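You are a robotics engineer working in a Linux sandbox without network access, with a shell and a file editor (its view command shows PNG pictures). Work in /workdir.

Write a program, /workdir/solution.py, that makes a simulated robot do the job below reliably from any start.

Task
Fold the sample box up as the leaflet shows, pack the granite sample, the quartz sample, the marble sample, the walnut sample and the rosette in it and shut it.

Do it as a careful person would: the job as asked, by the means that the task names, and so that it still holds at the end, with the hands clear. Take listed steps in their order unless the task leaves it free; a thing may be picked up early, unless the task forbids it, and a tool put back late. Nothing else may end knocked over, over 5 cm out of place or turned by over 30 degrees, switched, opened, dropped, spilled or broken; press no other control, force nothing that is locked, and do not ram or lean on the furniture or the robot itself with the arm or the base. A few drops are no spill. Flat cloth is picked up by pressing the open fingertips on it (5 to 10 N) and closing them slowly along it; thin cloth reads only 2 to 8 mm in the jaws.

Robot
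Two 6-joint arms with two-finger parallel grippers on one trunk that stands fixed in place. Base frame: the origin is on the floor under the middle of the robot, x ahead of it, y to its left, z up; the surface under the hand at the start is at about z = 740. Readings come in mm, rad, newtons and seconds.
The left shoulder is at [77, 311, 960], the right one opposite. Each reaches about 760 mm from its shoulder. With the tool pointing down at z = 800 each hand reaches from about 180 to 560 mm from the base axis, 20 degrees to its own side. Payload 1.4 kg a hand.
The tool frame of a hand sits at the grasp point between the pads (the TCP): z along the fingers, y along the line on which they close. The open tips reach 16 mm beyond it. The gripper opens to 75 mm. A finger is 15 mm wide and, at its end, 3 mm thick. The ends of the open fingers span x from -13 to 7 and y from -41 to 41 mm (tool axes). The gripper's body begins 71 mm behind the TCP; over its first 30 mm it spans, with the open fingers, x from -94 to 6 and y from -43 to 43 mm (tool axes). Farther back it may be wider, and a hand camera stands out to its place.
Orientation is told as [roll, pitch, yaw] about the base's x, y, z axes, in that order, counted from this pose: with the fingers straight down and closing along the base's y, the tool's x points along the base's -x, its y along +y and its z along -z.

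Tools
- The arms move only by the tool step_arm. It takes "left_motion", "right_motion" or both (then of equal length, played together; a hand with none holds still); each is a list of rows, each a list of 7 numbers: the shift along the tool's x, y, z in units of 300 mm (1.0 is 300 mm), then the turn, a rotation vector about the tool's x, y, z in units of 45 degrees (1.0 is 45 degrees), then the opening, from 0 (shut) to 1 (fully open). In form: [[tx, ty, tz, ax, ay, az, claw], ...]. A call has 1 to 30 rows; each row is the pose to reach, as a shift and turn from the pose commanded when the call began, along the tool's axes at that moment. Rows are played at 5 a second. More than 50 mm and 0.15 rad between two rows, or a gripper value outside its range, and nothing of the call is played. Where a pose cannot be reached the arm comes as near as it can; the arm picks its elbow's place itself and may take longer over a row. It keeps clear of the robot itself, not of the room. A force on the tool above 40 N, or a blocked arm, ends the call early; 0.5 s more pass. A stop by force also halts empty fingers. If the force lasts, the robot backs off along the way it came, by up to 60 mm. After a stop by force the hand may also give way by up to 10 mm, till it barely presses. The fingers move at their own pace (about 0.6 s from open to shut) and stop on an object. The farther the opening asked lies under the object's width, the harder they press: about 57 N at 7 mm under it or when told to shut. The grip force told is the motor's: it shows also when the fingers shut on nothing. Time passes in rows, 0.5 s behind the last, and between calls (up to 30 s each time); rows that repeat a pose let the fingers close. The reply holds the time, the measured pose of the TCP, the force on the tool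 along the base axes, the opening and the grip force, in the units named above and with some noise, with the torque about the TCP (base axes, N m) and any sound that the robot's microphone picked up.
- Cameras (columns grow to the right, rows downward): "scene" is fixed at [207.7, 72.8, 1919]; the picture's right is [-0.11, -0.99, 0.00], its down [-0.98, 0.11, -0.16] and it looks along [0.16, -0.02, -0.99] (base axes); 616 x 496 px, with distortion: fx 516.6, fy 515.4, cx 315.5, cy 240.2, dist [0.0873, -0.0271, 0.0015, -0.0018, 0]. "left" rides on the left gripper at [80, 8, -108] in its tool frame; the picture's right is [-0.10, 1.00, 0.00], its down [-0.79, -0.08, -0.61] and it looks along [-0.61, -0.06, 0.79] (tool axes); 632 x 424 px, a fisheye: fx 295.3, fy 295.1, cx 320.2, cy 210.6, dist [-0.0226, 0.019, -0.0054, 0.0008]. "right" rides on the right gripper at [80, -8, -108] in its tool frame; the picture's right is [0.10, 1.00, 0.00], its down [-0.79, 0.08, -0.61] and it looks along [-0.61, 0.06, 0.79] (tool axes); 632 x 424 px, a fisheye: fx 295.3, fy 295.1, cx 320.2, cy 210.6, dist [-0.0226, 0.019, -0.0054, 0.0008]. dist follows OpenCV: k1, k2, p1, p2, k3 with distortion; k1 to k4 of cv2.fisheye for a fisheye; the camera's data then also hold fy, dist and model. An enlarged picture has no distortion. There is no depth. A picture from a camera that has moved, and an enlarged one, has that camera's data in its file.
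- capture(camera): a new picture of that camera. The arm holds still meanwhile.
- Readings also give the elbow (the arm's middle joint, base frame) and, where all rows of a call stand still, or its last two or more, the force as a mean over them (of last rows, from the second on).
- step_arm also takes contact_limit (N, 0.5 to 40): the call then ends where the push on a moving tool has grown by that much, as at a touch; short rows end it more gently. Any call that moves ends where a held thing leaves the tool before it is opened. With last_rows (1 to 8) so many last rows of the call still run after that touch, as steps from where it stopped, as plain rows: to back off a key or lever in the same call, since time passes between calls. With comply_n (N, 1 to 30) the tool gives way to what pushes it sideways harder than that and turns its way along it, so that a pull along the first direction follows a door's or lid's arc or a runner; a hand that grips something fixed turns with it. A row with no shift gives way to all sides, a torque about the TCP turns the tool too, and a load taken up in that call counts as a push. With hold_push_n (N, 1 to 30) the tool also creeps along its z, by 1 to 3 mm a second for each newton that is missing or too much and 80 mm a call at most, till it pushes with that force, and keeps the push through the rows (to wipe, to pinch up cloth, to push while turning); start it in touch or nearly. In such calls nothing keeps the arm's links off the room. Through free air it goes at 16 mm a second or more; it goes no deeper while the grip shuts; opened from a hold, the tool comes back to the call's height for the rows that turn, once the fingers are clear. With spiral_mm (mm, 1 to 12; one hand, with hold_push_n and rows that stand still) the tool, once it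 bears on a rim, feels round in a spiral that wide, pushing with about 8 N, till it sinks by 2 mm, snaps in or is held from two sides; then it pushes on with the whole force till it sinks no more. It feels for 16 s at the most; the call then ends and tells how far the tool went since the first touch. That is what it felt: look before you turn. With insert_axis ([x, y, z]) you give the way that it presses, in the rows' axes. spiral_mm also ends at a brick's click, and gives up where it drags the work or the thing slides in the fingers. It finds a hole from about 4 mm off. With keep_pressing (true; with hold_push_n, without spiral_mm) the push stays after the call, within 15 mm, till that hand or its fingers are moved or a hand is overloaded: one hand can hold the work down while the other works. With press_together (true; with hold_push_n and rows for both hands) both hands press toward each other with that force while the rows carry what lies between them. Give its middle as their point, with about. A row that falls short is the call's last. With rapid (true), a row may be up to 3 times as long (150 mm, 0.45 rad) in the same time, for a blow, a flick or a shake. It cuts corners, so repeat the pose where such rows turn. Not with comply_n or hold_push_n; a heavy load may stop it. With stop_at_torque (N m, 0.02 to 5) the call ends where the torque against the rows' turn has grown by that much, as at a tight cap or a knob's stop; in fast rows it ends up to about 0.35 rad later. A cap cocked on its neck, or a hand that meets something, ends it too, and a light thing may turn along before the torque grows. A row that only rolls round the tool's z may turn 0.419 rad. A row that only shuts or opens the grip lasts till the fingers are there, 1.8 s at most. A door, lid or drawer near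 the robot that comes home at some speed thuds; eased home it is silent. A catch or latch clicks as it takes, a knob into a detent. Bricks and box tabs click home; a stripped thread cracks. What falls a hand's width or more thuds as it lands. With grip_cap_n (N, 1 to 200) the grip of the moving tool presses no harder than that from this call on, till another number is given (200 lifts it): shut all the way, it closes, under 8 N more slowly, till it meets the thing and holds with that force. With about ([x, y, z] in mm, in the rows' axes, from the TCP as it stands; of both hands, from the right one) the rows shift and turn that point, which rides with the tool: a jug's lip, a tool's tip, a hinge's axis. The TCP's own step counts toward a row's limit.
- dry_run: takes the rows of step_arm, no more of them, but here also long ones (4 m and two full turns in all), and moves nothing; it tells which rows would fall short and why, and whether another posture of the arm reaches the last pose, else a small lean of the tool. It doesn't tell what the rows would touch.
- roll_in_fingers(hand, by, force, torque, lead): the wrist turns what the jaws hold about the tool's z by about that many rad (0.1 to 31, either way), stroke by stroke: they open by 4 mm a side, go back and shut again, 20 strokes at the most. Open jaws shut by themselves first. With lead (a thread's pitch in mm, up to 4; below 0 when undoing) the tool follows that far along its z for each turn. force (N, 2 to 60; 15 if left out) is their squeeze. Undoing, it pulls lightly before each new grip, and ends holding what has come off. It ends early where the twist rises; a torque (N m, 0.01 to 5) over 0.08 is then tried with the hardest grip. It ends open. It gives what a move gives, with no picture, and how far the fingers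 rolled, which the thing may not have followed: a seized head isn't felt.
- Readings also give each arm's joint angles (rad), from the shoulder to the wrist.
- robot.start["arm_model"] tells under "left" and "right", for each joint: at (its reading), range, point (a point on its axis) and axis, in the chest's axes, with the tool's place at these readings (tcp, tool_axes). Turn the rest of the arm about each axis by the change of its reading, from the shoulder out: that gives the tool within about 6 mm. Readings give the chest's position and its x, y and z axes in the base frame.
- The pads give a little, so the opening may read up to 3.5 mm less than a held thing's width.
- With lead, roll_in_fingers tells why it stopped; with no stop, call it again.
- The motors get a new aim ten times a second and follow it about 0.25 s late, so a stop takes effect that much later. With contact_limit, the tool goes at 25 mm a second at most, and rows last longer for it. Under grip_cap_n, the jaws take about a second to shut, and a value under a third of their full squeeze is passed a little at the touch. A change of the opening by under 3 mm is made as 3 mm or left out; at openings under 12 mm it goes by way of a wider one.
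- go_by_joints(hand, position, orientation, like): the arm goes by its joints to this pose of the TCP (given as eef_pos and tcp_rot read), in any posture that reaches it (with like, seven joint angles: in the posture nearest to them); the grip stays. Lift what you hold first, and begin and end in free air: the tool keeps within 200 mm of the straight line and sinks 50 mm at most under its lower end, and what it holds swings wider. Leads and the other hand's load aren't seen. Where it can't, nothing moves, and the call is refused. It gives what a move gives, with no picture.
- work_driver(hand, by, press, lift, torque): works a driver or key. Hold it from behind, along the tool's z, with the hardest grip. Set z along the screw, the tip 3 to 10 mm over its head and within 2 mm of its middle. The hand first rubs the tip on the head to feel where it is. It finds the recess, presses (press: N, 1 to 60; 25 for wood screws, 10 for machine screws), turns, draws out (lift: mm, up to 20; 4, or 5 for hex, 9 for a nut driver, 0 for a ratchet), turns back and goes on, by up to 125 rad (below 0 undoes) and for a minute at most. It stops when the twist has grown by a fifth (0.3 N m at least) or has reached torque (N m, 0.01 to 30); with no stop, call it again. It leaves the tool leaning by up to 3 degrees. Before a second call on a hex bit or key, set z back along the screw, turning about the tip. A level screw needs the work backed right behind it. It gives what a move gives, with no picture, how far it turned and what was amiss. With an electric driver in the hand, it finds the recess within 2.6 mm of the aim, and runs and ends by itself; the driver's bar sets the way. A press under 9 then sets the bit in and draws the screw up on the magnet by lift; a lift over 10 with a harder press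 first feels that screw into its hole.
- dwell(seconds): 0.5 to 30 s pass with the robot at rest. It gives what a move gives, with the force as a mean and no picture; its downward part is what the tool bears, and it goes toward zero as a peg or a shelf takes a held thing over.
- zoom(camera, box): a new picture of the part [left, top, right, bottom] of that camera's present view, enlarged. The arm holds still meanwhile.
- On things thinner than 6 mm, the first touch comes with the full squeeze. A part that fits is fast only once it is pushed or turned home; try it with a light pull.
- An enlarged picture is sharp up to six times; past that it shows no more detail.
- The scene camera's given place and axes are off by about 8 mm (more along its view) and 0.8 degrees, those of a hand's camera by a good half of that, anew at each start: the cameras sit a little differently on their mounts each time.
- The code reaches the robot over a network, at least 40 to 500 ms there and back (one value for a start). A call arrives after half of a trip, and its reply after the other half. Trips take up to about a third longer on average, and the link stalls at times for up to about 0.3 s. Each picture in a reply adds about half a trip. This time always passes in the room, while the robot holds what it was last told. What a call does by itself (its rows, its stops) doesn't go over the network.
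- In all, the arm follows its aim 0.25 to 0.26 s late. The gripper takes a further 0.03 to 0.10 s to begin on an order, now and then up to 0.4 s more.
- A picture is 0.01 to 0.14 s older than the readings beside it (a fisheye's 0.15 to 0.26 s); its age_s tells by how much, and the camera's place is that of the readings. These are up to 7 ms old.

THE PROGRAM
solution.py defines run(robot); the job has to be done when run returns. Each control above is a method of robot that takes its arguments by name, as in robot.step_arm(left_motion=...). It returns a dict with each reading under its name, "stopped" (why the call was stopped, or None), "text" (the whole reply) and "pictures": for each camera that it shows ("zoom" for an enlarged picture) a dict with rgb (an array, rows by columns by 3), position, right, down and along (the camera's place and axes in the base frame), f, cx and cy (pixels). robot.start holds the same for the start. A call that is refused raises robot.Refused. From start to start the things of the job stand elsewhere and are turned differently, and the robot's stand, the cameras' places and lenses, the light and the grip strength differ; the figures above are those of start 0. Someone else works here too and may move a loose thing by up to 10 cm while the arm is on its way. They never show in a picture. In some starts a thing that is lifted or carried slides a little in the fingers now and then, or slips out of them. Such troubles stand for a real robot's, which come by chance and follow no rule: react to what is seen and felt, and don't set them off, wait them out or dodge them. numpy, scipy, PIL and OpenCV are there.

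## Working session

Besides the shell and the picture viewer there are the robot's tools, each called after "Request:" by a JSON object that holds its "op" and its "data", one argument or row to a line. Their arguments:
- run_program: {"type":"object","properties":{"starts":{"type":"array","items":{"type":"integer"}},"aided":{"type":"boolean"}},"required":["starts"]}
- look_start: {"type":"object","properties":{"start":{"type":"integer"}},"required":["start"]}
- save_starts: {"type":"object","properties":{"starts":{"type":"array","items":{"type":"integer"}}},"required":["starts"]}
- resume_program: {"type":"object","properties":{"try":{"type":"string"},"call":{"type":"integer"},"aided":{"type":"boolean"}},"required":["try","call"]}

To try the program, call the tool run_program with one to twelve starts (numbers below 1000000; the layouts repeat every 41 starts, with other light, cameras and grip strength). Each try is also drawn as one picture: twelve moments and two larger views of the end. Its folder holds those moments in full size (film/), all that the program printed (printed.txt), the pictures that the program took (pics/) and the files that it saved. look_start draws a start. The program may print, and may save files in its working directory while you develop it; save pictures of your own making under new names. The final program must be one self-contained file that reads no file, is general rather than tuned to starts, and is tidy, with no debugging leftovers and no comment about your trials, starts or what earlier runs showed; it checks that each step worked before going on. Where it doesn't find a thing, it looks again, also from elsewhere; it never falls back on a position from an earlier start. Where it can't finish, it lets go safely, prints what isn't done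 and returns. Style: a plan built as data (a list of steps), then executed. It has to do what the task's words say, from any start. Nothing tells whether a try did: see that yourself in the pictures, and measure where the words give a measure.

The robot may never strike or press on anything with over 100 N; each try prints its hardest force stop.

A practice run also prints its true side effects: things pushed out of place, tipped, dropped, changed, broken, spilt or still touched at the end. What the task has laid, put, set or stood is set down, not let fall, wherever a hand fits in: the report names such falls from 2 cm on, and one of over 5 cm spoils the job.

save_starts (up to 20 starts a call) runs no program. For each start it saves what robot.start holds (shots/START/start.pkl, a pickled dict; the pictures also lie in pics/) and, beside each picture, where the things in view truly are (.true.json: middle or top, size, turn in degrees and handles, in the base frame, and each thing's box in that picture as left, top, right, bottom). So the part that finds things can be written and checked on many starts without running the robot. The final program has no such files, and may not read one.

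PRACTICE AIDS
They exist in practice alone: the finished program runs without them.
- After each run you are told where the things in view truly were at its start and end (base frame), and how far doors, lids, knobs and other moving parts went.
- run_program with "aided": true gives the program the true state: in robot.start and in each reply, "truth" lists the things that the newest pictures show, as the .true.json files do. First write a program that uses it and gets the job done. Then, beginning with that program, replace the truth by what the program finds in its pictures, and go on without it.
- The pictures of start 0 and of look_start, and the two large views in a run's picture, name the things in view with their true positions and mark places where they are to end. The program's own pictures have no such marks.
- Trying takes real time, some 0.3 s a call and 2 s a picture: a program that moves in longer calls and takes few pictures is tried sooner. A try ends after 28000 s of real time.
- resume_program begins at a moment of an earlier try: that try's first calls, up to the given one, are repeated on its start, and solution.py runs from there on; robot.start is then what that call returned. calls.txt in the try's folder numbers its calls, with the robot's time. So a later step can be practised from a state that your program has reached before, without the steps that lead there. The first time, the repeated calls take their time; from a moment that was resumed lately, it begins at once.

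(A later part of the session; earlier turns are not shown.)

```bash
cd /workdir; sed -n 345,700p src/e_strokes.py; cat src/dev.py; cat exp/e57.py
```

```text
    def keys(self):
        return [self.at(self.rest, 8, 80)] + self.fork() + self.bend()[-2:-1]


class Pinch(Stroke):
    """Pinches a side from above at an angle, to carry the box or to set the side upright."""

    turns, slack = True, 5.0

    def __init__(self, name, angles, along, side, tilt, angle):
        self.frame, self.side, self.tilt = PANELS[name].frame(along), side, tilt
        self.name, self.rest, self.angle = name, angles[name], max(angle, min(angles[name], 90))
        self.touches = (name, *(n for n in PANELS if PANELS[n].parent == name and angles[n] < 30))
        self.cost = abs(tilt) / 3 + abs(along) / 30 + abs(self.angle - self.rest) / 8

    @classmethod
    def kinds(cls, name, angles, upright, places=(-50, -18, 18, 50)):
        return [cls(name, angles, *how) for how in product(places, (1, -1), (-15, 0, 15, 30), upright)]

    def at(self, angle=None, gap=0.0, out=0.0, press=0.0, **how):
        place = vec(0, 0, CARD / 2 + out) + ry(-(angle or self.angle)) @ vec(47, 0, 0)
        return To(tool(place, across(90 - self.angle, self.side, self.tilt), vec(0, 0, 0)), gap, [(-press * UP, TIP)], **how).placed(self.frame)

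    def land(self, press=0.0):
        return [self.at(self.rest, 44, speed=100), self.at(gap=6, rows=4), self.at(), self.at(press=press, rows=3)]

    def bear(self):
        return self.at(out=2)

    def leave(self):
        slack = (self.rest + self.angle) / 2
        return [self.at(rows=2), self.at(slack, 44, rows=3), self.at(slack, 44, 60)]

    def keys(self):
        return [self.at(self.rest, 44, 60), self.at(self.rest, 44), self.at()]


class Drag(Stroke):
    """Both open fingertips pressed on the floor of the box, to draw it along while no side stands."""

    PRESS = 9.0
    turns = False

    def __init__(self, place, turn, tilt):
        self.place, self.R, self.cost = vec(*place, CARD), rz(turn) @ across(0, 1, tilt), abs(tilt) / 3

    @classmethod
    def kinds(cls):
        return [cls(*how) for how in product(((-45, 0), (45, 0), (0, 50)), range(0, 360, 45), (-15, 0, 15))]

    def at(self, height=-1.0, press=PRESS, **how):
        return To(tool(self.place + height * UP, self.R), 70, [(-press * UP, TIP)], **how)

    def land(self):
        return [self.at(8, 0), self.at(press=0, speed=50), self.at(rows=4)]

    def bear(self):
        return self.at(speed=70)

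    def leave(self):
        return [self.at(press=0, rows=3), self.at(65, 0)]

    def keys(self):
        return [self.at(65, 0), self.at()]


class Roll(Stroke):
    """One finger stands the front wall up and backs it; the other rolls the inner wall down over the ears.
    The palm then presses the tabs into their slots."""

    LEVER, PALM_TILT, SHARES, weight = 35.0, -28.0, (0.45, 0.87), 2.5
    touches = ("front wall", "wall top", "inner wall", "right front ear", "left front ear", "right side", "left side")
    moves = {"front wall": 93, "inner wall": 64, "right front ear": 105, "left front ear": 105, "right back ear": 85, "left back ear": 85}
    beside = [slice(0, 4), slice(3, 4), slice(3, 4), slice(3, 5), slice(4, 7)]

    def __init__(self, angles, side, along, tilt):
        self.side, self.along, self.tilt, self.rest = side, side * along, tilt, min(angles["front wall"], 60)
        self.lead, self.cost = 0.0, abs(tilt) / 5

    @classmethod
    def kinds(cls, angles):
        return [cls(angles, s, a, t) for s in (1, -1) for a in (42, 58) for t in (-12, 0, 12)]

    def firmness(self, hand, poses, pushes, slips):
        return np.interp(yielding(hand, joints_for(hand, poses), pushes)[1], self.SHARES, (4, 22))

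    def at(self, y, z, lean, gap, back=(0, 0), lead=(0, 0), tilt=None, speed=80, **how):
        """The backing pad's tip is at (y, z); `back` and `lead` are the two fingers' forces."""
        tips = [vec(0, k * self.side * gap / 2, 16) for k in (1, -1)]
        pose = tool(vec(self.along, y + self.lead, z), rz(-90) @ across(lean, self.side, self.tilt if tilt is None else tilt), tips[0])
        return To(pose, gap, [(vec(0, *f), tip) for f, tip in zip((back, lead), tips)], speed, **how)

    def behind(self, angle, clear=0.0, out=0.0, gap=OPEN, **how):
        along, normal = vec(-cos(angle), sin(angle)), vec(sin(angle), cos(angle))
        force = 0.08 * (angle - self.rest) * normal
        return self.at(*(vec(-81.6, 1.5) + (38 + out) * along - (1.5 + clear) * normal), 65, gap, force, **how)

    def land(self):
        return [self.behind(self.rest, 10, 62), self.behind(self.rest, 14, 30, speed=150), self.behind(self.rest, 12)]

    def stand(self):
        return [self.behind(a) for a in np.linspace(self.rest, 86, 6)]

    def beak(self, gap=24, load=1.0):
        return self.at(-84, 40, 65 - 8 * load, gap, (4 + 1.2 * load, -3.5 * load), (0, -9 * load), rows=4)

    def over(self, height, lean, gap, back=0.0, press=0.0, reach=LEVER, **how):
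        """The leading tip is over the inner wall, `reach` inside the front wall."""
        return self.at(reach - 81.6 - gap * cos(lean), height - gap * sin(lean), lean, gap, (back, 0), (0, -press), **how)

    def roll(self):
        return [self.at(-84, 40, 60, 48, (4, -1), rows=4), self.over(80, 48, 56, 4, rows=3), self.over(66, 40, 49, 4, 3, rows=3),
                self.over(62, 38, 48, 2, 9, rows=3)]

    def push(self, height, press):
        """The fork narrows as it sinks, so that the leading tip stays on the inner wall's face."""
        lean, gap = np.interp(height, (35, 55), (8, 15)), np.interp(height, (25, 35, 45, 55), (20, 28, 34, 38))
        return self.at(-84.5, height - gap * sin(lean), lean, gap, lead=(0, -press), tilt=self.PALM_TILT, rows=4)

    def palm(self, height, press=0.0, gap=0.0, **how):
        corner, pose = vec(-80, 0, -71), tool(vec(self.along, -77.5, 0), rz(-90) @ across(0, self.side, self.PALM_TILT))
        return To(pose.shifted(UP * (56 + height - (pose @ corner)[2])), gap, [(-press * UP, corner)], **how)

    def leave(self):
        return [self.palm(0), self.palm(2, gap=70, rows=3), self.palm(30, gap=70), self.at(-116, 90, 10, 70)]

    def keys(self):
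        return (self.land()[::2] + [self.stand()[-1], self.beak(), self.roll()[-1], self.push(55, 30)]
                + [self.palm(0, 30, 12), self.leave()[-1]])


class Press(Roll):
    """The palm alone, on a wall whose tabs are not yet home."""

    SHARES, moves = (0.75, 0.95), {}

    @classmethod
    def kinds(cls, angles):
        return [cls(angles, s, a, 0) for s in (1, -1) for a in (42, 58)]

    def land(self):
        return self.leave()[-2::-1]

    def keys(self):
        return [self.palm(45, gap=70), self.palm(0, 30, 12), self.leave()[-1]]


def lid_point(back, opening, along, depth=0.0):
    """A point `along` the lid from its hinge and `depth` under it; `opening` is the lid's slope above the rim."""
    return (vec(0, 81.6, 1.5) + 51 * vec(0, cos(back), sin(back)) + along * vec(0, -cos(opening), sin(opening))
            - depth * vec(0, sin(opening), cos(opening)))


SHUT_FINGERS = np.array([(x, y, -z) for z in np.arange(0, 36.0) for x in (6, -6 - z) for y in (-3 - z / 5.6, 3 + z / 5.6)])


def back_wall_at(angles, opening):
    """A push on the lid brings the back wall upright before the lid's own crease gives."""
    return min(angles["back wall"] + 0.9 * (180 - angles["back wall"] - angles["lid"] - opening), 90)


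class Swing(Stroke):
    """Shut fingers reach behind one edge of the lid and swing it over till it is ajar."""

    INSET, AJAR, LEVERS, BEHIND = 24.0, 23.0, (92, 72), 12.0
    firmer = 0.0    # how much harder than usual the creases push back
    touches = ("back wall", "lid", "lid flap", "right lid wing", "left lid wing")
    moves = {"back wall": 90, "lid": 90 - AJAR}

    def __init__(self, angles, end, lean, turn, camera, lever):
        self.angles, self.end, self.lean, self.turn, self.camera, self.lever = dict(angles), end, lean, turn, camera, lever
        self.start = 180 - angles["back wall"] - angles["lid"]
        self.cost = abs(lean - 45) / 4 + abs(turn) / 8 + (max(self.LEVERS) - lever) / 4

    @classmethod
    def kinds(cls, angles):
        return [cls(angles, *how) for how in product((1, -1), (35, 45, 55), (-30, -15, 0, 15), (-90, -135, 180), cls.LEVERS)]

    def at(self, opening, clear=0.0, away=(0, 0, 0), press=0.0, counter=0.0, speed=100, **how):
        toward = 90 - self.end * (90 - self.turn)
        R = upright(toward + self.end * self.camera, np.interp(opening, (40, 100), (30, self.lean)), toward)
        normal, fingers = rx(-opening) @ UP, SHUT_FINGERS @ R.T
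        sunk = (fingers @ normal)[fingers[:, 0] * self.end < self.INSET + 1.5].min()
        place = lid_point(back_wall_at(self.angles, opening), opening, self.lever, sunk - 1.5 - clear)
        return To(tool(place + (vec(92.4 - self.INSET, 0, 0) + away) * (self.end, 1, 1), R), 0,
                  [(-press * normal - vec(0, counter, 0), TIP)], speed, **how)

    def fork(self):
        return [self.at(self.start, self.BEHIND, (35, 0, 0), speed=150), self.at(self.start, self.BEHIND)]

    def bend(self):
        return [self.at(a, press=2) for a in np.linspace(self.start, min(self.start, 55), 5)]

    def lower(self, opening):
        return [self.at(opening, press=2 + self.firmer, speed=30, rows=2), To(rows=2)]

    def hold(self):
        return self.at(22, press=3 + self.firmer, counter=1.5, rows=6)

    def tuck(self):
        return [self.at(8, press=6.5 + self.firmer, counter=1, speed=30), To(rows=2)]

    def press(self):
        return [to for press in (8, 13) for to in (self.at(0, press=press, speed=30), To(rows=4))] + [self.at(0)]

    def opening(self, tip):
        """The lid's slope, as the place of the fingertips on it tells."""
        slopes = np.arange(-20, 100, 4.0)
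        return np.interp(0, [(rx(-a) @ UP) @ (self.at(a).pose @ TIP - tip) for a in slopes], slopes)

    def leave(self):
        return [self.at(45), self.at(65), self.at(80, 6), self.at(80, 10, (60, 0, 30))]

    def keys(self):
        return [self.at(self.start, 12, (55, -15, 45)), self.fork()[-1], self.at(80), self.at(self.AJAR), self.leave()[-1]]


class Prop(Swing):
    """Holds the back wall steep by the lid, so that the back ears slide in along it while the sides come upright."""

    AJAR, LEVERS, BEHIND = 98.0, (50,), 17.0

    def bend(self):
        return [self.at(a, press=np.interp(a, (self.AJAR, 130), (1.2, 0))) for a in np.linspace(self.start, self.AJAR, 5)]

    def leave(self):
        return [self.at(115), self.at(125, 6), self.at(125, 10, (55, -15, 45))]

    def keys(self):
        return [self.at(self.start, 12, (55, -15, 45)), self.fork()[-1], self.at(self.AJAR)]


class Guide(Stroke):
    """Shut fingertips hold the box by the top of its front wall, and then push the flap in over it."""

    TOP, IN, HIGH = -75.0, -69.0, 61.0
    touches = ("front wall", "wall top", "inner wall", "right front ear", "left front ear", "lid", "lid flap")

    def __init__(self, along, side, lean, tilt):
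        self.along, self.R = along, rz(-90) @ across(lean, side, tilt)
        self.cost, self.lead = abs(along) / 15 + abs(lean - 22) / 4 + abs(tilt) / 6, np.zeros(3)

    @classmethod
    def kinds(cls):
        return [cls(*how) for how in product((-30, 0, 30), (1, -1), (16, 22, 30), (-15, 0, 15, 30))]

    def at(self, y=TOP, z=56.0, push=(0, 0, 0), speed=60, **how):
        return To(tool(vec(self.along, y, z) + self.lead, self.R), 0, [(vec(*push), TIP)], speed, **how)

    def land(self):
        return [self.at(z=64, speed=100), self.at(rows=3), self.at(push=(0, 0, -9), rows=3)]

    def make_way(self):
        return [self.at(z=60, rows=3), self.at(-108, 64)]

    def push_in(self, deeper=0):
        return self.at(self.IN + deeper, self.HIGH, (0, 3.0, 0), speed=40, rows=4)

    def leave(self):
        return [self.at(-88, 68), self.at(-112, 115, speed=150)]

    def keys(self):
        return [self.at(-112, 115), self.land()[-1], self.push_in()]


class Take(Stroke):
    """Grips a sample across its width, in the sample's frame."""

    FORCE, TILTS = 35, (0, 12, 22)

    def __init__(self, name, quarter, tilt, spare=25):
        self.width, self.tilt, self.wide = SAMPLES[name][1], tilt, min(SAMPLES[name][1] + spare, OPEN)
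        turn = rz(90 * quarter)
        self.grip = tool(turn @ vec(0, -3 * sin(tilt), 4 + 6 * sin(tilt)), turn @ across(0, 1, tilt))
        self.cost = abs(tilt - 10) / 6 + (25 - spare) / 2

    @classmethod
    def kinds(cls, name):
        quarters = (1, 3) if SAMPLES[name][0] > SAMPLES[name][1] else range(4)
        return [cls(name, *how) for how in product(quarters, cls.TILTS, (25, 11))]

    def at(self, height, gap=0.0, **how):
        return To(self.grip.shifted(height * UP), gap, [], **how)

    def keys(self):
        return [self.at(68, self.wide), self.at(0, self.wide)]


class Put(Take):
    """Sets a sample down at a place in the box."""

    hands = ("left",)

    def __init__(self, name, place, quarter, tilt):
        super().__init__(name, quarter, tilt)
        self.place, self.grip = place, place @ self.grip

    @classmethod
    def kinds(cls, name, place=None):
        place = place or Pose((*PLACES[name][:2], CARD))
        return [cls(name, place, *how) for how in product((1, 3) if PLACES[name][2] == "y" else (0, 2), cls.TILTS)]

    def keys(self):
        return [self.at(65, self.width), self.at(0, self.width + 6)]


class Slide(Stroke):
    """The shut fingers lean over a sample, bear on its far top edge or on its top, and draw it along; in the sample's frame."""

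    def __init__(self, name, heading, length, camera, lean, on_top):
        half, self.way = vec(*SAMPLES[name][:2]) / 2, vec(cos(heading), sin(heading), 0)
        self.length, self.on_top, self.R = length, on_top, upright(heading + camera, lean, heading)
        under = np.sign(-self.R[2, 1])
        if on_top:
            back, self.touch, self.press, self.cost = -10, vec(0, 3 * under, 16), 6.0, 12
        else:
            back, self.touch = (half / (np.abs(self.way[:2]) + 1e-6)).min() + 2, vec(0, 5.5 * under, 16 - min(10 / cos(lean), 16))
            self.press, self.cost = 3.0, abs(wrap(heading, 90)) / 2
        self.place = UP * SAMPLES[name][2] - back * self.way
        self.cost += abs(lean - 40) / 5 + length / 40

    @classmethod
    def kinds(cls, name):
        leans = [(25, False), (40, False), (55, False), (62, False), (25, True), (40, True), (52, True)]
        return [cls(name, *how, *lean) for how in product(range(0, 360, 15), (40, 75, 110, 150), (90, -90)) for lean in leans]

    def at(self, along, height=0.0, press=0.0, **how):
        return To(tool(self.place + along * self.way + height * UP, self.R, self.touch), 0, [(-press * UP, self.touch)], **how)

    def draw(self):
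        return [self.at(-4, 8), self.at(-2, 0, self.press, speed=40), self.at(self.length, 0, self.press, speed=80), To(rows=2)]

    def leave(self):
        return [self.at(self.length - 5, 6), self.at(self.length - 15, 55)]

    def keys(self):
        return [self.at(-4, 50), self.at(-4), self.at(self.length), self.leave()[-1]]


# ---- development helpers
import pickle, os, time, traceback
np.set_printoptions(precision=1, suppress=True, linewidth=200)
SHORT = {'right side': 'RS', 'left side': 'LS', 'right front ear': 'RFE', 'left front ear': 'LFE', 'right back ear': 'RBE', 'left back ear': 'LBE',
         'front wall': 'FW', 'wall top': 'WT', 'inner wall': 'IW', 'back wall': 'BW', 'lid': 'LID', 'lid flap': 'FLAP', 'right lid wing': 'RW', 'left lid wing': 'LW'}
def log(*a):
    with open('log.txt', 'a') as f: print(*a, file=f)
def truth_line(reply):
    return ' '.join('%s=%.0f' % (SHORT[t['name'][11:]], t['now']) for t in reply.get('truth', []) if t['name'][11:] in SHORT and abs(t['now']) > 1.5)
class Counter:
    def __init__(self, robot, n=0):
        self._r, self.n, self.start, self.Refused, self.last = robot, n, robot.start, robot.Refused, robot.start
    def __getattr__(self, name):
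        def call(**kw):
            try:
                r = getattr(self._r, name)(**kw)
            finally:
                self.n += 1
            self.last = r
            odd = [l for l in r["text"].split("\n") if not l.startswith("stopped") and name in ('step_arm', 'go_by_joints', 'dwell') and not l.startswith(('time_s', 'left_', 'right_', 'chest ')) and 'joints allow a turn' not in l and 'stops so far' not in l]
            if odd or r['stopped']: log('    <%d %s %s %d rows: %s | %s>' % (self.n, name, [k[0] for k in kw if 'motion' in k], len(kw.get('left_motion') or kw.get('right_motion') or ()), str(r["stopped"])[:60], " / ".join(odd)[:70]))
            return r
        return call
class _P(pickle.Pickler):
    def persistent_id(self, o):
        if isinstance(o, Counter): return 'robot'
        if isinstance(o, BoxShape): return 'shape'
        if (isinstance(o, type) or callable(o)) and globals().get(getattr(o, '__name__', '')) is o and getattr(o, '__module__', '') == __name__: return o.__name__
def save_state(job, note='', *things):
    robot = job.body.robot; coming, job.coming = job.coming, []
    for v in job.lenses.values(): v.rgb = np.zeros(v.rgb.shape[:2] + (0,))
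    _P(open('state_%d.pkl' % robot.n, 'wb')).dump((job,) + things); job.coming = coming
    log('[%d t=%.0f cpu=%.0f] %s' % (robot.n, robot.last.get('time_s', -1), time.process_time(), note))
def load_state(robot, run, call):
    robot = Counter(robot, call)
    class U(pickle.Unpickler):
        def persistent_load(self, i): return robot if i == 'robot' else None if i == 'shape' else globals()[i]
    out = U(open('/workdir/runs/%s/state_%d.pkl' % (run, call), 'rb')).load(); out[0].shape = BoxShape(out[0].scene)
    return out if len(out) > 1 else out[0]
def true_box(truth):
    T = {t['name']: t for t in truth}
    if 'sample box' not in T: return None
    return on_table(*T['sample box']['centre'][:2], T['sample box']['yaw'])
class DevJob(Job):
    fix, detail = None, False
    def look(self, hand):
        s = super().look(hand); r = self.body.robot.last; self.truth = r.get('truth', []); self.shot = self.body.robot.n; sc = self.scene
        _P(open('look_%03d.pkl' % self.shot, 'wb')).dump(dict(picture={k: v for k, v in r['pictures'][hand].items() if k != 'rgb'}, hand=hand, truth=self.truth, scene=sc, doubt=self.doubt, fix=self.fix))
        return s
    def off(self):
        B = true_box(self.truth)
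        if B is None or self.fix is None: return ''
        d = (self.fix @ B).inv() @ self.scene.box
        return 'err %.0f,%.0f/%.1f' % (*d.p[:2], d.yaw())
    def survey(self):
        super().survey(); B = true_box(self.body.robot.start.get('truth') or self.truth); sc = self.scene
        self.fix = B and sc.box @ B.inv()
        log('survey box', sc.box.p, '%.0f' % sc.box.yaw(), 'fix', B and sc.box.p - B.p, 'leaflet', sc.leaflet.p, '%.0f' % sc.leaflet.yaw(), 'table', *sc.corners, [a.offset for a in self.arms.values()])
    def hunt(self, sights=()):
        super().hunt(sights); log('  #%d hunt' % self.shot, *['%s %s' % (n[:3], state_of(p)[:3].round()) for n, p in self.scene.samples.items()])
    def inspect(self, hand, *outcomes, alone=True):
        expected = outcomes[0] if outcomes else ()
        try:
            out = super().inspect(hand, *outcomes, alone=alone)
        except Trouble:
            log('  #%d LOST' % self.shot, truth_line(self.body.robot.last)); raise
        T = {t['name'][11:]: t['now'] for t in self.truth if 'now' in t}; A = self.scene.angles
        log('  #%d inspect x%d box %s %s' % (self.shot, len(out), state_of(self.scene.box)[:3].round(), self.off()),
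            *['%s=%.0f%s' % (SHORT[n], A[n], '(%.0f%s)' % (T[n], '!' * int(abs(T[n] - A[n]) > 5)) if n in T else '') for n in JOINTED if n in expected or abs(T.get(n, A[n]) - A[n]) > 5 or (not T and abs(A[n]) > 1)])
        return out
    def glance(self, sight):
        box = self.scene.box; ok = super().glance(sight); d = box.inv() @ self.scene.box
        log('  #%d glance %s %s moved %.0f,%.0f/%.1f %s' % (self.shot, sight.arm.name[0], 'ok' if ok else 'FAILED', *d.p[:2], d.yaw(), self.off()))
        return ok
    def spot(self, sights, name, place, *a):
        out = super().spot(sights, name, place, *a); T = {t['name']: t for t in self.truth}
        log('  #%d spot %s' % (self.shot, name[:3]), out and (out.p - place.p)[:2], out and name in T and self.fix and 'err %s' % (out.p - self.fix @ vec(*T[name]['centre']))[:2], T.get(name, {}).get('centre'))
        return out
    def grip_as_seen(self, sight, name, put):
        before = put.grip; super().grip_as_seen(sight, name, put); log('  held', name[:3], 'w %.1f' % sight.arm.width, put.grip.p - before.p, np.degrees(log_rot(put.grip.R @ before.R.T)))
    def carry(self, hand, pick, boxes):
        log('  carry', hand[0], type(pick).__name__, '%.0f' % getattr(pick, 'angle', 0), state_of(boxes[0])[:3].round(), '->', state_of(boxes[-1])[:3].round()); return super().carry(hand, pick, boxes)
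    def slide(self, name, *a):
        out = super().slide(name, *a); log('  slide', name, a, out); return out
    def begin(self, step):
        detail, self.detail = self.detail, False; hand, strokes = super().begin(step); self.detail = detail
        log('  begin', hand[0], *['%s(%s)' % (type(s).__name__, ','.join('%s=%.0f' % (k[:4], v) for k, v in vars(s).items() if isinstance(v, (int, float)) and k not in ('cost', 'lead'))) for s in strokes[:2]])
        return hand, strokes
    def play(self, hand, way, box=None, cap=200):
        stop = super().play(hand, way, box, cap); a, F = self.arms[hand], self.scene.box
        with open('moves.txt', 'a') as f:
            print(self.body.robot.n, hand[0], 'tip', F.inv() @ (a.pose @ TIP), 'goal', F.inv() @ (a.goal @ TIP), 'F', F.R.T @ a.force, 'w %.1f/%.0f g %.0f' % (a.width, a.gap, a.grip), stop or '', file=f)
        if self.detail and len(way) + (way[-1].pose is not None) > 1: self.note(hand)
        return stop
    def note(self, hand, text='', w=230):
        r = self.body.robot.zoom(camera=hand, box=[320 - w, 424 - w * 1.34 - 60, 320 + w, 424 - 60]); log('    #%d %s %s: %s' % (self.body.robot.n, hand[0], text, truth_line(r)))
    def take_on(self, step):
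        i = 29 - len(self.coming)
        save_state(self, 'step %d %s%s' % (i, step.title, ' (try %d)' % (self.tried + 1) if self.tried else ''))
        self.detail = isinstance(step, self.detailed)
        try: super().take_on(step)
        except Exception as e:
            log('  FAULT %r' % e, '' if isinstance(e, Trouble) else traceback.format_exc()[-900:]); raise
        finally: self.detail = False
    def let_go(self):
        log('  let go'); super().let_go()
DevJob.detailed = (ShutStep,)
def dev_run(job, first=None):
    try:
        if first is None: work(job)
        else: print([s.title for s in execute(job, make_plan(side_order(job.scene))[first:])]); job.park()
    except Exception as e:
        log('CRASH', traceback.format_exc()[-1200:]); print('crash', repr(e)[:80])
    save_state(job, 'END')
def run(robot):
    dev_run(DevJob(Counter(robot)))
```

```bash
cd /workdir; cat lg.sh; for s in 124 126 141 149 154; do echo == $s; ./lg.sh 116_start$s 23 40 | cut -c1-190 | grep -v glance | head -24; done
```

```text
#!/bin/bash
# lg.sh RUN FROMSTEP [N]
sed -n "/\] step $2 /,\$p" runs/$1/log.txt | grep -v 'glance . ok' | sed 's/inspect/I/; s/ sample//g; s/ t=-1//; s/  */ /g' | cut -c1-190 | head -${3:-60}
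== 124
[415 cpu=214] step 23 roll the inner wall in
 carry r Pinch 63 [ 389. -162. -36.] -> [ 389. -162. -156.]
 #423 I x1 box [ 389. -161. -36.] err -1,-2/0.2
 #430 I x1 box [ 380. -169. -157.] err 1,1/0.3
 begin l Roll(side=-1,alon=-42,tilt=12,rest=38) Hold(pres=27)
 #522 I x3 box [ 376. -166. -159.] err 3,1/0.1 FW=49(50) WT=41(33!) IW=59(67!) BW=39(39) RS=71 RFE=72(73) RBE=73 LS=75(72) LFE=70(73) LBE=75(74)
[522 cpu=259] step 23 roll the inner wall in (try 2)
 carry r Pinch 71 [ 376. -166. -159.] -> [ 406. -166. -144.]
 #530 I x1 box [ 400. -172. -145.] err 1,1/0.3 WT=38(32!) IW=59(66!)
 begin l Roll(side=-1,alon=-58,tilt=12,rest=47) Hold(pres=27)
 <555 step_arm ['l'] 6 rows: stopped in row 6 (left hand): the held thing left the tool; | >
 <562 dwell [] 0 rows: None | heard: click, click>
 #578 I x2 box [ 390. -167. -146.] err 1,0/1.1 FW=90(89) WT=85(90) IW=94(90) BW=39(39) RS=89(89) RFE=90 RBE=85(85) LS=89 LFE=90 LBE=85
[578 cpu=312] step 24 pack the granite
 carry r Pinch 89 [ 390. -167. -146.] -> [ 330. -62. -146.]
 #585 I x1 box [ 329. -58. -146.] err 3,2/0.0
 #588 spot gra [-1.1 1. ] err [-3.6 2.2] [481.0, 31.0, 750.0]
 held gra w 49.6 [-4.6 -0.1 0.1] [-0. -1.3 0.1]
 #601 spot gra [3. 1.6] err [-3.3 -1.3] [407.0, -47.0, 753.0]
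[601 cpu=317] step 25 pack the quartz
 #603 spot qua [-2.1 -3.6] err [-4.2 -3.7] [320.0, 148.0, 750.0]
[607 t=1580 cpu=317] step 25 pack the quartz (try 2)
 #609 spot qua None None [334.0, 210.0, 750.0]
[609 cpu=318] step 25 pack the quartz (try 3)
== 126
[587 cpu=209] step 23 roll the inner wall in
 carry r Pinch 65 [389. -42. -23.] -> [ 359. -112. -68.]
 #594 I x1 box [ 360. -112. -67.] err 1,-1/0.9
 carry r Pinch 64 [ 359. -112. -68.] -> [ 389. -77. -158.]
 #602 I x1 box [ 383. -79. -157.] err 0,-1/0.7
 carry l Pinch 63 [ 383. -79. -157.] -> [ 413. -44. -172.]
 #610 I x1 box [ 419. -29. -172.] err -1,-5/0.1
 carry l Pinch 64 [ 419. -29. -172.] -> [ 389. -64. -157.]
 #617 I x1 box [ 400. -56. -157.] err -2,-1/-0.2
 begin l Roll(side=-1,alon=-42,tilt=0,rest=37) Hold(pres=27)
 #713 I x3 box [ 448. -53. -163.] err -2,-3/0.1 FW=49(51) WT=45(32!) IW=57(68!) BW=38(39) RS=78(73!) RFE=72(74) RBE=70(74) LS=79 LFE=64 LBE=74
[713 cpu=294] step 23 roll the inner wall in (try 2)
 carry r Pinch 78 [ 448. -53. -163.] -> [ 388. -18. -163.]
 #720 I x1 box [ 390. -21. -164.] err -0,-0/0.2 WT=43(32!) IW=58(68!)
 <728 step_arm ['l'] 9 rows: None | the right forearm leant on something, up to 7 N>
 #730 I x1 box [ 391. -18. -164.] err -2,-3/0.3 IW=57(68!)
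 <731 step_arm ['l'] 10 rows: None | the right forearm leant on something, up to 5 N>
 begin l Roll(side=1,alon=42,tilt=-12,rest=48) Hold(pres=27)
 #808 I x3 box [ 392. -13. -163.] err -2,-2/0.6 FW=53 WT=29 IW=69(68) BW=43(42) RS=72 RFE=73 RBE=74 LS=74(74) LFE=76(75) LBE=74(74)
[808 cpu=339] step 23 roll the inner wall in (try 3)
 carry l Pinch 72 [ 392. -13. -163.] -> [ 392. -48. -163.]
 #815 I x1 box [ 395. -44. -163.] err 1,-1/0.3
 begin l Roll(side=1,alon=42,tilt=-12,rest=51) Hold(pres=27)
 <827 step_arm ['l'] 16 rows: stopped in row 13 (left hand): the held thing left the tool; | >
== 141
[488 cpu=340] step 23 roll the inner wall in
 carry r Pinch 64 [388. -62. -38.] -> [ 418. -97. -158.]
 #496 I x1 box [ 412. -98. -157.] err -4,-1/1.2
 begin l Roll(side=1,alon=42,tilt=-12,rest=36) Hold(pres=27)
 #520 I x3 box [ 412. -101. -158.] err -1,1/1.0 FW=47(49) WT=13(-1!) IW=42(53!)
[520 cpu=388] step 23 roll the inner wall in (try 2)
 begin l Roll(side=1,alon=42,tilt=-12,rest=47) Hold(pres=27)
 <563 dwell [] 0 rows: None | heard: click, click>
 #574 I x2 box [ 421. -108. -156.] err -4,3/0.1 FW=90(89) WT=85(89) IW=94(90) BW=41(39) RS=89(89) RFE=90(90) RBE=85(85) LS=89 LFE=90(90) LBE=87
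[574 cpu=425] step 24 pack the granite
 carry r Pinch 89 [ 421. -108. -156.] -> [ 331. -73. -156.]
 #582 I x1 box [ 326. -76. -157.] err -0,1/0.8 FLAP=76(71!)
 #585 spot gra [-1. -3.1] err [-1.4 -4.1] [313.0, 83.0, 750.0]
 held gra w 49.8 [-2.4 -0.1 0.9] [-0. 0.2 0. ]
 #597 spot gra [-1. 2.5] err [-2.2 -3.8] [393.0, -91.0, 753.0]
[597 cpu=431] step 25 pack the quartz
 #599 spot qua [-6. -2.7] err [-6.6 0.9] [679.0, 190.0, 750.0]
 #602 spot qua [18.6 11.6] err [-4.4 1.3] [553.0, 154.0, 750.0]
 slide quartz () True
[602 cpu=432] step 25 pack the quartz (try 2)
 #604 spot qua [0.3 0. ] err [-4.1 1.3] [553.0, 154.0, 750.0]
 held qua w 49.8 [-0.8 -0.2 0.3] [-0. -0.5 0.1]
 #616 spot qua [-3.4 -0.8] err [-4.6 -6.5] [286.0, -138.0, 753.0]
[616 cpu=433] step 26 pack the marble
== 149
[516 cpu=250] step 23 roll the inner wall in
 carry r Pinch 80 [385. -12. -26.] -> [385. 58. -11.]
 #523 I x1 box [394. 57. -11.] err -0,1/0.4
 #535 I x1 box [392. 58. -11.] err -1,1/0.9
 begin r Roll(side=-1,alon=-42,tilt=-12,rest=40) Hold(pres=27)
 #618 I x3 box [393. 46. -13.] err -0,3/0.5 FW=50 WT=61 IW=44(75!) BW=34(34) RS=77 RFE=75 RBE=76(74) LS=72(74) LFE=77 LBE=74(74)
[618 cpu=296] step 23 roll the inner wall in (try 2)
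 begin r Roll(side=-1,alon=-42,tilt=-12,rest=50) Hold(pres=27)
 <637 step_arm ['r'] 14 rows: stopped in row 12 (right hand): the held thing left the tool | >
 <645 step_arm ['r'] 6 rows: stopped in row 2 (right hand): the force on the tool passed | >
 <671 dwell [] 0 rows: None | heard: click, click>
 #686 I x2 box [404. 61. -14.] err 0,1/-0.3 FW=90(89) WT=85(88) IW=94(91) BW=38(38) RS=89 RFE=90 RBE=85 LS=89(89) LFE=90(90) LBE=86(85)
[686 cpu=332] step 24 pack the granite
 #689 spot gra [-4.1 1. ] err [-4. 2.8] [268.0, 344.0, 750.0]
 held gra w 49.6 [-2.4 0.3 0.6] [-0. -2.1 -0.1]
 #702 spot gra [-2.6 0.8] err [-3.9 0.2] [362.0, 111.0, 753.0]
[702 cpu=333] step 25 pack the quartz
 slide quartz () False
 carry l Pinch 89 [402. 60. -14.] -> [ 342. -45. -149.]
 #710 I x1 box [ 344. -43. -148.] err -0,-1/-0.7
 #712 spot qua [-4.2 -0.7] err [-4.3 3.3] [435.0, 282.0, 750.0]
 held qua w 49.6 [-1.4 0. 2.2] [ 0. -3.5 -0. ]
 #723 spot qua [-3.3 -1.3] err [-1.6 -2.6] [318.0, -101.0, 753.0]
[723 cpu=339] step 26 pack the marble
== 154
[583 cpu=282] step 23 roll the inner wall in
 carry r Pinch 63 [ 426. -135. -21.] -> [ 396. -170. -66.]
 #590 I x1 box [ 397. -173. -66.] err 2,-1/-0.2
 carry r Pinch 64 [ 396. -170. -66.] -> [ 396. -170. -156.]
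 #598 I x1 box [ 396. -173. -156.] err 2,1/0.6
 begin l Roll(side=-1,alon=-58,tilt=0,rest=39) Hold(pres=27)
 #699 I x3 box [ 398. -176. -157.] err 1,-0/-0.2 FW=51 WT=33(33) IW=67(67) BW=42(41) RS=71(73) RFE=74(74) RBE=74(74) LS=72 LFE=73 LBE=74
[699 cpu=372] step 23 roll the inner wall in (try 2)
 carry r Pinch 71 [ 398. -176. -157.] -> [ 368. -141. -157.]
 #706 I x1 box [ 367. -145. -158.] err 1,1/-0.0
 begin l Roll(side=-1,alon=-42,tilt=12,rest=50) Hold(pres=27)
 <726 step_arm ['l'] 14 rows: stopped in row 14 (left hand): the held thing left the tool; | >
 <732 step_arm ['l'] 18 rows: stopped in row 18 (left hand): the arm was blocked (hand on | >
 <734 step_arm ['l'] 10 rows: stopped in row 8 (left hand): the force on the tool passed i | >
 <754 dwell [] 0 rows: None | heard: click, click>
 #770 I x2 box [ 357. -138. -162.] err -0,2/1.0 FW=90 WT=85(89) IW=94 BW=40(40) RS=89(89) RFE=90(90) RBE=87(86) LS=89 LFE=90 LBE=85(86)
[770 cpu=423] step 24 pack the granite
 carry r Pinch 89 [ 357. -138. -162.] -> [ 327. -173. -72.]
 #778 I x1 box [ 327. -173. -72.] err 1,-0/-0.2
 #781 spot gra [-0.1 0.3] err [-1.4 -0.9] [319.0, 12.0, 750.0]
 held gra w 49.6 [-3.1 0.2 -0.6] [-0.1 0.6 -0. ]
 #793 spot gra [-3.8 15.5] err [-5. 13.2] [353.0, -103.0, 753.0]
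 #800 I x2 box [ 325. -174. -71.] err 1,-1/0.3
 #800 spot gra [11.9 67.9] err [-1.7 -0.3] [353.0, -103.0, 753.0]
```

```bash
cd /workdir; cat mv.sh; ./mv.sh 116_start124 436 470 | cut -c1-130; echo; ./mv.sh 116_start124 536 566 | cut -c1-130
```

```text
#!/bin/bash
awk -v a=$2 -v b=$3 '$1>=a && $1<=b' runs/$1/moves.txt | sed 's/  */ /g; s/\[ /[/g; s/\.[0-9]*\([] ]\)/\1/g' | cut -c1-130
436 r tip [4 17 -2] goal [-10 21 4] F [-4 0 26 ] w 0.0/0 g 38 
439 l tip [-42 -71 72] goal [-42 -69 73] F [0 -6 2] w 75.0/75 g 0 
440 l tip [-41 -70 70] goal [-42 -69 71] F [0 -6 0] w 71.2/70 g 1 
441 l tip [-40 -74 52] goal [-42 -78 50] F [-2 -1 4] w 24.7/24 g 4 
442 l tip [-39 -74 51] goal [-42 -77 50] F [-1 -0 6] w 24.7/24 g 4 
443 l tip [-40 -77 51] goal [-42 -80 50] F [1 -1 5] w 24.7/24 g 3 
444 r tip [-1 19 89] goal [-5 20 90] F [4 -0 -0] w 0.0/0 g 38 
446 r tip [-91 27 29 ] goal [-93 25 32] F [-4 0 0] w 2.6/0 g 53 
447 r tip [-102 25 89] goal [-106 25 91] F [-5 0 -1] w 44.0/44 g 0 
449 r tip [101 48 31] goal [94 50 32] F [2 1 9] w 3.1/0 g 54 
450 l tip [-38 -60 51] goal [-42 -65 47] F [0 -1 8] w 49.0/48 g 3 
451 r tip [111 49 91] goal [107 50 91] F [0 0 -2 ] w 43.5/44 g 0 
453 r tip [75 107 94] goal [68 114 98] F [0 2 -1] w 0.0/0 g 40 
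454 l tip [-35 -60 48] goal [-42 -66 50 ] F [-0 -1 14] w 39.8/38 g 9 
456 l tip [-36 -61 46] goal [-42 -67 44] F [0 -2 16] w 38.1/35 g 9 
458 l tip [-35 -65 36] goal [-42 -68 41] F [-0 0 14] w 34.3/34 g 2 
460 l tip [-35 -71 26] goal [-42 -72 29] F [0 2 18] w 25.7/25 g 8 
462 l tip [-33 -78 20] goal [-42 -77 16] F [-0 -2 25] w 8.5/0 g 40 
463 l tip [-33 -78 20] goal [-42 -77 16] F [-0 -1 25] w 8.3/0 g 39 
464 l tip [-33 -80 17] goal [-42 -77 16] F [0 0 28] w 8.3/0 g 39 
466 l tip [-33 -80 17] goal [-42 -77 16] F [0 -1 28] w 8.5/0 g 39 
467 l tip [-33 -80 17] goal [-42 -77 16] F [-0 -0 28] w 8.5/0 g 39 
469 l tip [-33 -80 17] goal [-42 -77 16] F [-0 -0 28] w 8.5/0 g 39 
470 l tip [-33 -80 17] goal [-42 -77 16] F [0 -0 29] w 8.5/0 g 40 

536 r tip [5 16 -3] goal [-10 22 4] F [-2 2 26] w 0.0/0 g 40 
539 l tip [-58 -71 71] goal [-58 -69 73] F [-0 -9 2 ] w 75.0/75 g 0 
540 l tip [-58 -70 68] goal [-58 -69 71] F [0 -5 0] w 71.2/70 g 1 
541 l tip [-56 -78 48] goal [-58 -78 50] F [-0 -3 5] w 25.0/24 g 3 
542 l tip [-55 -77 47] goal [-58 -77 50] F [-0 -4 7] w 25.0/24 g 4 
543 r tip [-1 17 88] goal [-5 19 90] F [-0 1 -1] w 0.0/0 g 40 
545 r tip [-91 25 29 ] goal [-93 24 32] F [-4 3 -0] w 2.6/0 g 53 
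546 r tip [-98 24 88] goal [-103 24 92] F [0 -1 -3] w 44.2/44 g 0 
548 r tip [97 -10 30] goal [94 -10 32] F [1 2 8 ] w 2.7/0 g 53 
549 l tip [-54 -66 43] goal [-58 -65 47] F [0 -2 7] w 50.0/48 g 3 
550 r tip [107 -12 92] goal [104 -10 92] F [-0 -0 -1] w 44.5/44 g 0 
552 r tip [74 104 95] goal [68 110 99] F [-1 3 -1] w 0.0/0 g 40 
553 l tip [-51 -64 43] goal [-58 -66 50] F [-0 1 15] w 40.5/38 g 11 
555 l tip [-55 -65 34] goal [-55 -65 34] F [0 1 0] w 33.8/33 g 4 stopped in row 6 (left hand): the held thing left the tool; the c
557 l tip [-45 -77 12] goal [-58 -72 28] F [-2 -0 22] w 24.7/24 g 3 
559 l tip [-41 -88 5] goal [-58 -77 16] F [-2 1 26] w 8.7/0 g 42 
560 l tip [-41 -88 5] goal [-58 -77 16] F [-2 -0 26] w 8.7/0 g 43 
561 l tip [-40 -88 5] goal [-58 -77 16] F [-2 0 26] w 9.4/0 g 8 
563 l tip [-44 -82 8] goal [-58 -77 16] F [0 2 26] w 21.9/22 g 0 
565 r tip [123 152 109 ] goal [123 153 108] F [-1 3 -1] w 0.0/0 g 41 
566 l tip [-56 -87 85] goal [-58 -81 96 ] F [0 0 -1] w 70.0/70 g 0 
```

```bash
cd /workdir; ./mv.sh 116_start154 604 640 | cut -c1-130; echo; ./mv.sh 116_start149 538 562 | cut -c1-130; cat tmp/roll2.py | head -40
```

```text
604 r tip [2 19 -1] goal [-7 20 4] F [-4 -0 25] w 0.0/0 g 44 
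607 l tip [-58 -74 69] goal [-58 -69 73] F [0 -5 0] w 74.8/75 g 1 
608 l tip [-58 -72 65] goal [-58 -69 71] F [0 -7 2] w 70.0/70 g 6 
609 l tip [-58 -72 65] goal [-58 -66 71] F [0 -9 3] w 69.8/70 g 6 
610 l tip [-58 -70 66] goal [-58 -63 71] F [1 -11 4 ] w 70.2/70 g 8 
611 l tip [-56 -69 53] goal [-58 -72 50] F [0 -3 5] w 24.8/24 g 2 
612 l tip [-55 -68 51 ] goal [-58 -72 50] F [-0 -2 8] w 25.2/24 g 4 
613 l tip [-55 -75 51] goal [-58 -79 50] F [-2 0 4] w 24.8/24 g 3 
614 r tip [-5 21 90] goal [-5 20 90] F [0 0 -1] w 0.0/0 g 44 
616 r tip [-93 26 31] goal [-93 25 32] F [-5 0 -1] w 2.8/0 g 58 
617 r tip [-106 24 91] goal [-107 25 91] F [1 -0 -2] w 44.0/44 g 0 
619 r tip [97 -7 30] goal [94 -10 32] F [3 2 9 ] w 2.6/0 g 58 
620 l tip [-51 -57 51] goal [-58 -65 47] F [-0 -0 9 ] w 49.2/48 g 3 
621 r tip [109 -9 92 ] goal [107 -10 91] F [0 -1 -2] w 43.6/44 g 0 
623 r tip [71 106 96] goal [68 110 99] F [-1 3 -0] w 0.0/0 g 45 
624 l tip [-51 -56 52] goal [-58 -66 50 ] F [-0 -1 11] w 39.2/38 g 5 
626 l tip [-51 -57 50] goal [-58 -66 47] F [0 -0 13] w 38.0/37 g 10 
628 l tip [-51 -57 50 ] goal [-58 -67 46] F [1 0 13] w 37.2/36 g 6 
630 l tip [-51 -58 48] goal [-58 -67 45] F [0 0 13] w 37.2/36 g 5 
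632 l tip [-51 -59 46] goal [-58 -67 43] F [0 0 16] w 35.8/35 g 10 
634 l tip [-51 -60 45] goal [-58 -67 41] F [1 -0 14] w 35.2/34 g 6 
636 l tip [-49 -67 31 ] goal [-58 -71 32 ] F [0 0 16] w 28.8/27 g 12 
638 l tip [-50 -77 23] goal [-58 -77 16] F [1 -4 26] w 9.8/0 g 49 
639 l tip [-51 -79 23] goal [-58 -77 16] F [1 -2 25] w 8.4/0 g 44 
640 l tip [-51 -79 22] goal [-58 -77 16] F [0 -2 27] w 8.4/0 g 44 

538 r tip [-41 -70 64] goal [-42 -69 71] F [-0 -6 1] w 71.1/70 g 1 
539 r tip [-40 -73 52] goal [-42 -78 50] F [-0 -4 6] w 24.8/24 g 3 
540 r tip [-41 -73 51] goal [-42 -77 50] F [-1 -4 9] w 24.8/24 g 3 
541 r tip [-40 -74 52 ] goal [-42 -80 50] F [1 -1 7] w 24.8/24 g 4 
542 r tip [-39 -75 51] goal [-42 -83 50] F [0 -0 8] w 25.2/24 g 3 
543 l tip [3 18 94] goal [2 14 90] F [7 -0 -1] w 0.0/0 g 44 
545 l tip [103 58 36] goal [93 50 32] F [4 0 0] w 6.5/0 g 8 
546 l tip [106 56 94] goal [106 50 91] F [7 -2 -0] w 44.2/44 g 0 
548 l tip [-96 31 37] goal [-93 25 32] F [-0 1 12] w 2.4/0 g 52 
549 r tip [-40 -62 51] goal [-42 -65 47] F [-2 -4 10] w 49.6/48 g 3 
550 l tip [-104 27 96] goal [-104 25 92] F [-1 -0 -2 ] w 43.9/44 g 0 
552 l tip [-77 111 98] goal [-68 110 99] F [-0 2 -2] w 0.0/0 g 44 
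553 r tip [-37 -63 46 ] goal [-42 -66 50] F [-2 -1 15] w 38.8/38 g 4 
555 r tip [-35 -67 33] goal [-42 -68 39] F [0 1 22] w 32.6/32 g 5 
557 r tip [-35 -74 16] goal [-42 -77 16] F [2 4 23] w 36.7/0 g 50 
558 r tip [-35 -74 16 ] goal [-42 -77 16] F [-0 0 24] w 36.0/0 g 48 
559 r tip [-35 -74 15] goal [-42 -77 16] F [0 1 26] w 36.7/0 g 9 
561 r tip [-35 -76 14] goal [-42 -77 16] F [-0 0 26] w 36.0/0 g 55 
562 r tip [-34 -75 13] goal [-42 -77 16] F [1 1 26] w 36.7/0 g 9 
import re, glob, sys
sys.path.insert(0, '/workdir')
from solution import *
def lag(hand, to, box):
    to = to.placed(box); push = to.wrench(to.pose); q = joints_for(hand, to.pose); give = GIVE * joint_torques(hand, q, push)
    d = tool_at(hand, q + give).p - tool_at(hand, q).p
    excess = norm(d) - LAG_PER_NEWTON * norm(push[:3]); k = max(1, excess / LONGEST_LAG, np.abs(give[:3]).max() / WIDEST_LAG)
    return '%3.0f/%.2f/r%2.0f' % (norm(d), 1 / k, joint_room(q + give / k)), give, box.R.T @ d
for d in sorted(sum((glob.glob('/workdir/runs/%s_start*' % r) for r in sys.argv[1:]), [])):
    L = open(d + '/log.txt').read().split('\n')
    for i, l in enumerate(L):
        m = re.match(r'  begin (.) Roll\((.*?)\)', l)
        if not m: continue
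        b = [x for x in (re.search(r'inspect x\d box \[(.*?)\]', k) for k in L[:i]) if x][-1][1]; box = on_table(*map(float, b.split()))
        j = next(j for j in range(i, len(L)) if ' inspect ' in L[j] or 'LOST' in L[j]); e = L[j]; mid = ' '.join(L[i:j])
        c = dict(kv.split('=') for kv in m[2].split(',')); side = int(c['side']); r = Roll({'front wall': 36}, side, side * float(c['alon']), float(c['tilt'])); h = 'left' if m[1] == 'l' else 'right'
        e2 = re.search(r'box \[(.*?)\]', e); sh = box.inv() @ on_table(*map(float, e2[1].split())) if e2 else box
        a, p, q = lag(h, r.beak(24, .8), box), lag(h, r.push(45, 30), box), lag(h, r.palm(0, 30), box)
        print(d[14:].replace('start', ''), m[1], '%2d %3s %3s' % (side, c['alon'], c['tilt']), b.replace('.', ''), '| beak', a[0], 'push', p[0], p[2].round(), 'palm', q[0], '| shift', sh.p[:2].round(), 'B' * mid.count('blocked') + 'H' * mid.count('held thing') + 'c' * mid.count('click'), 'OK' if 'FW=90' in e else 'FAIL')
```

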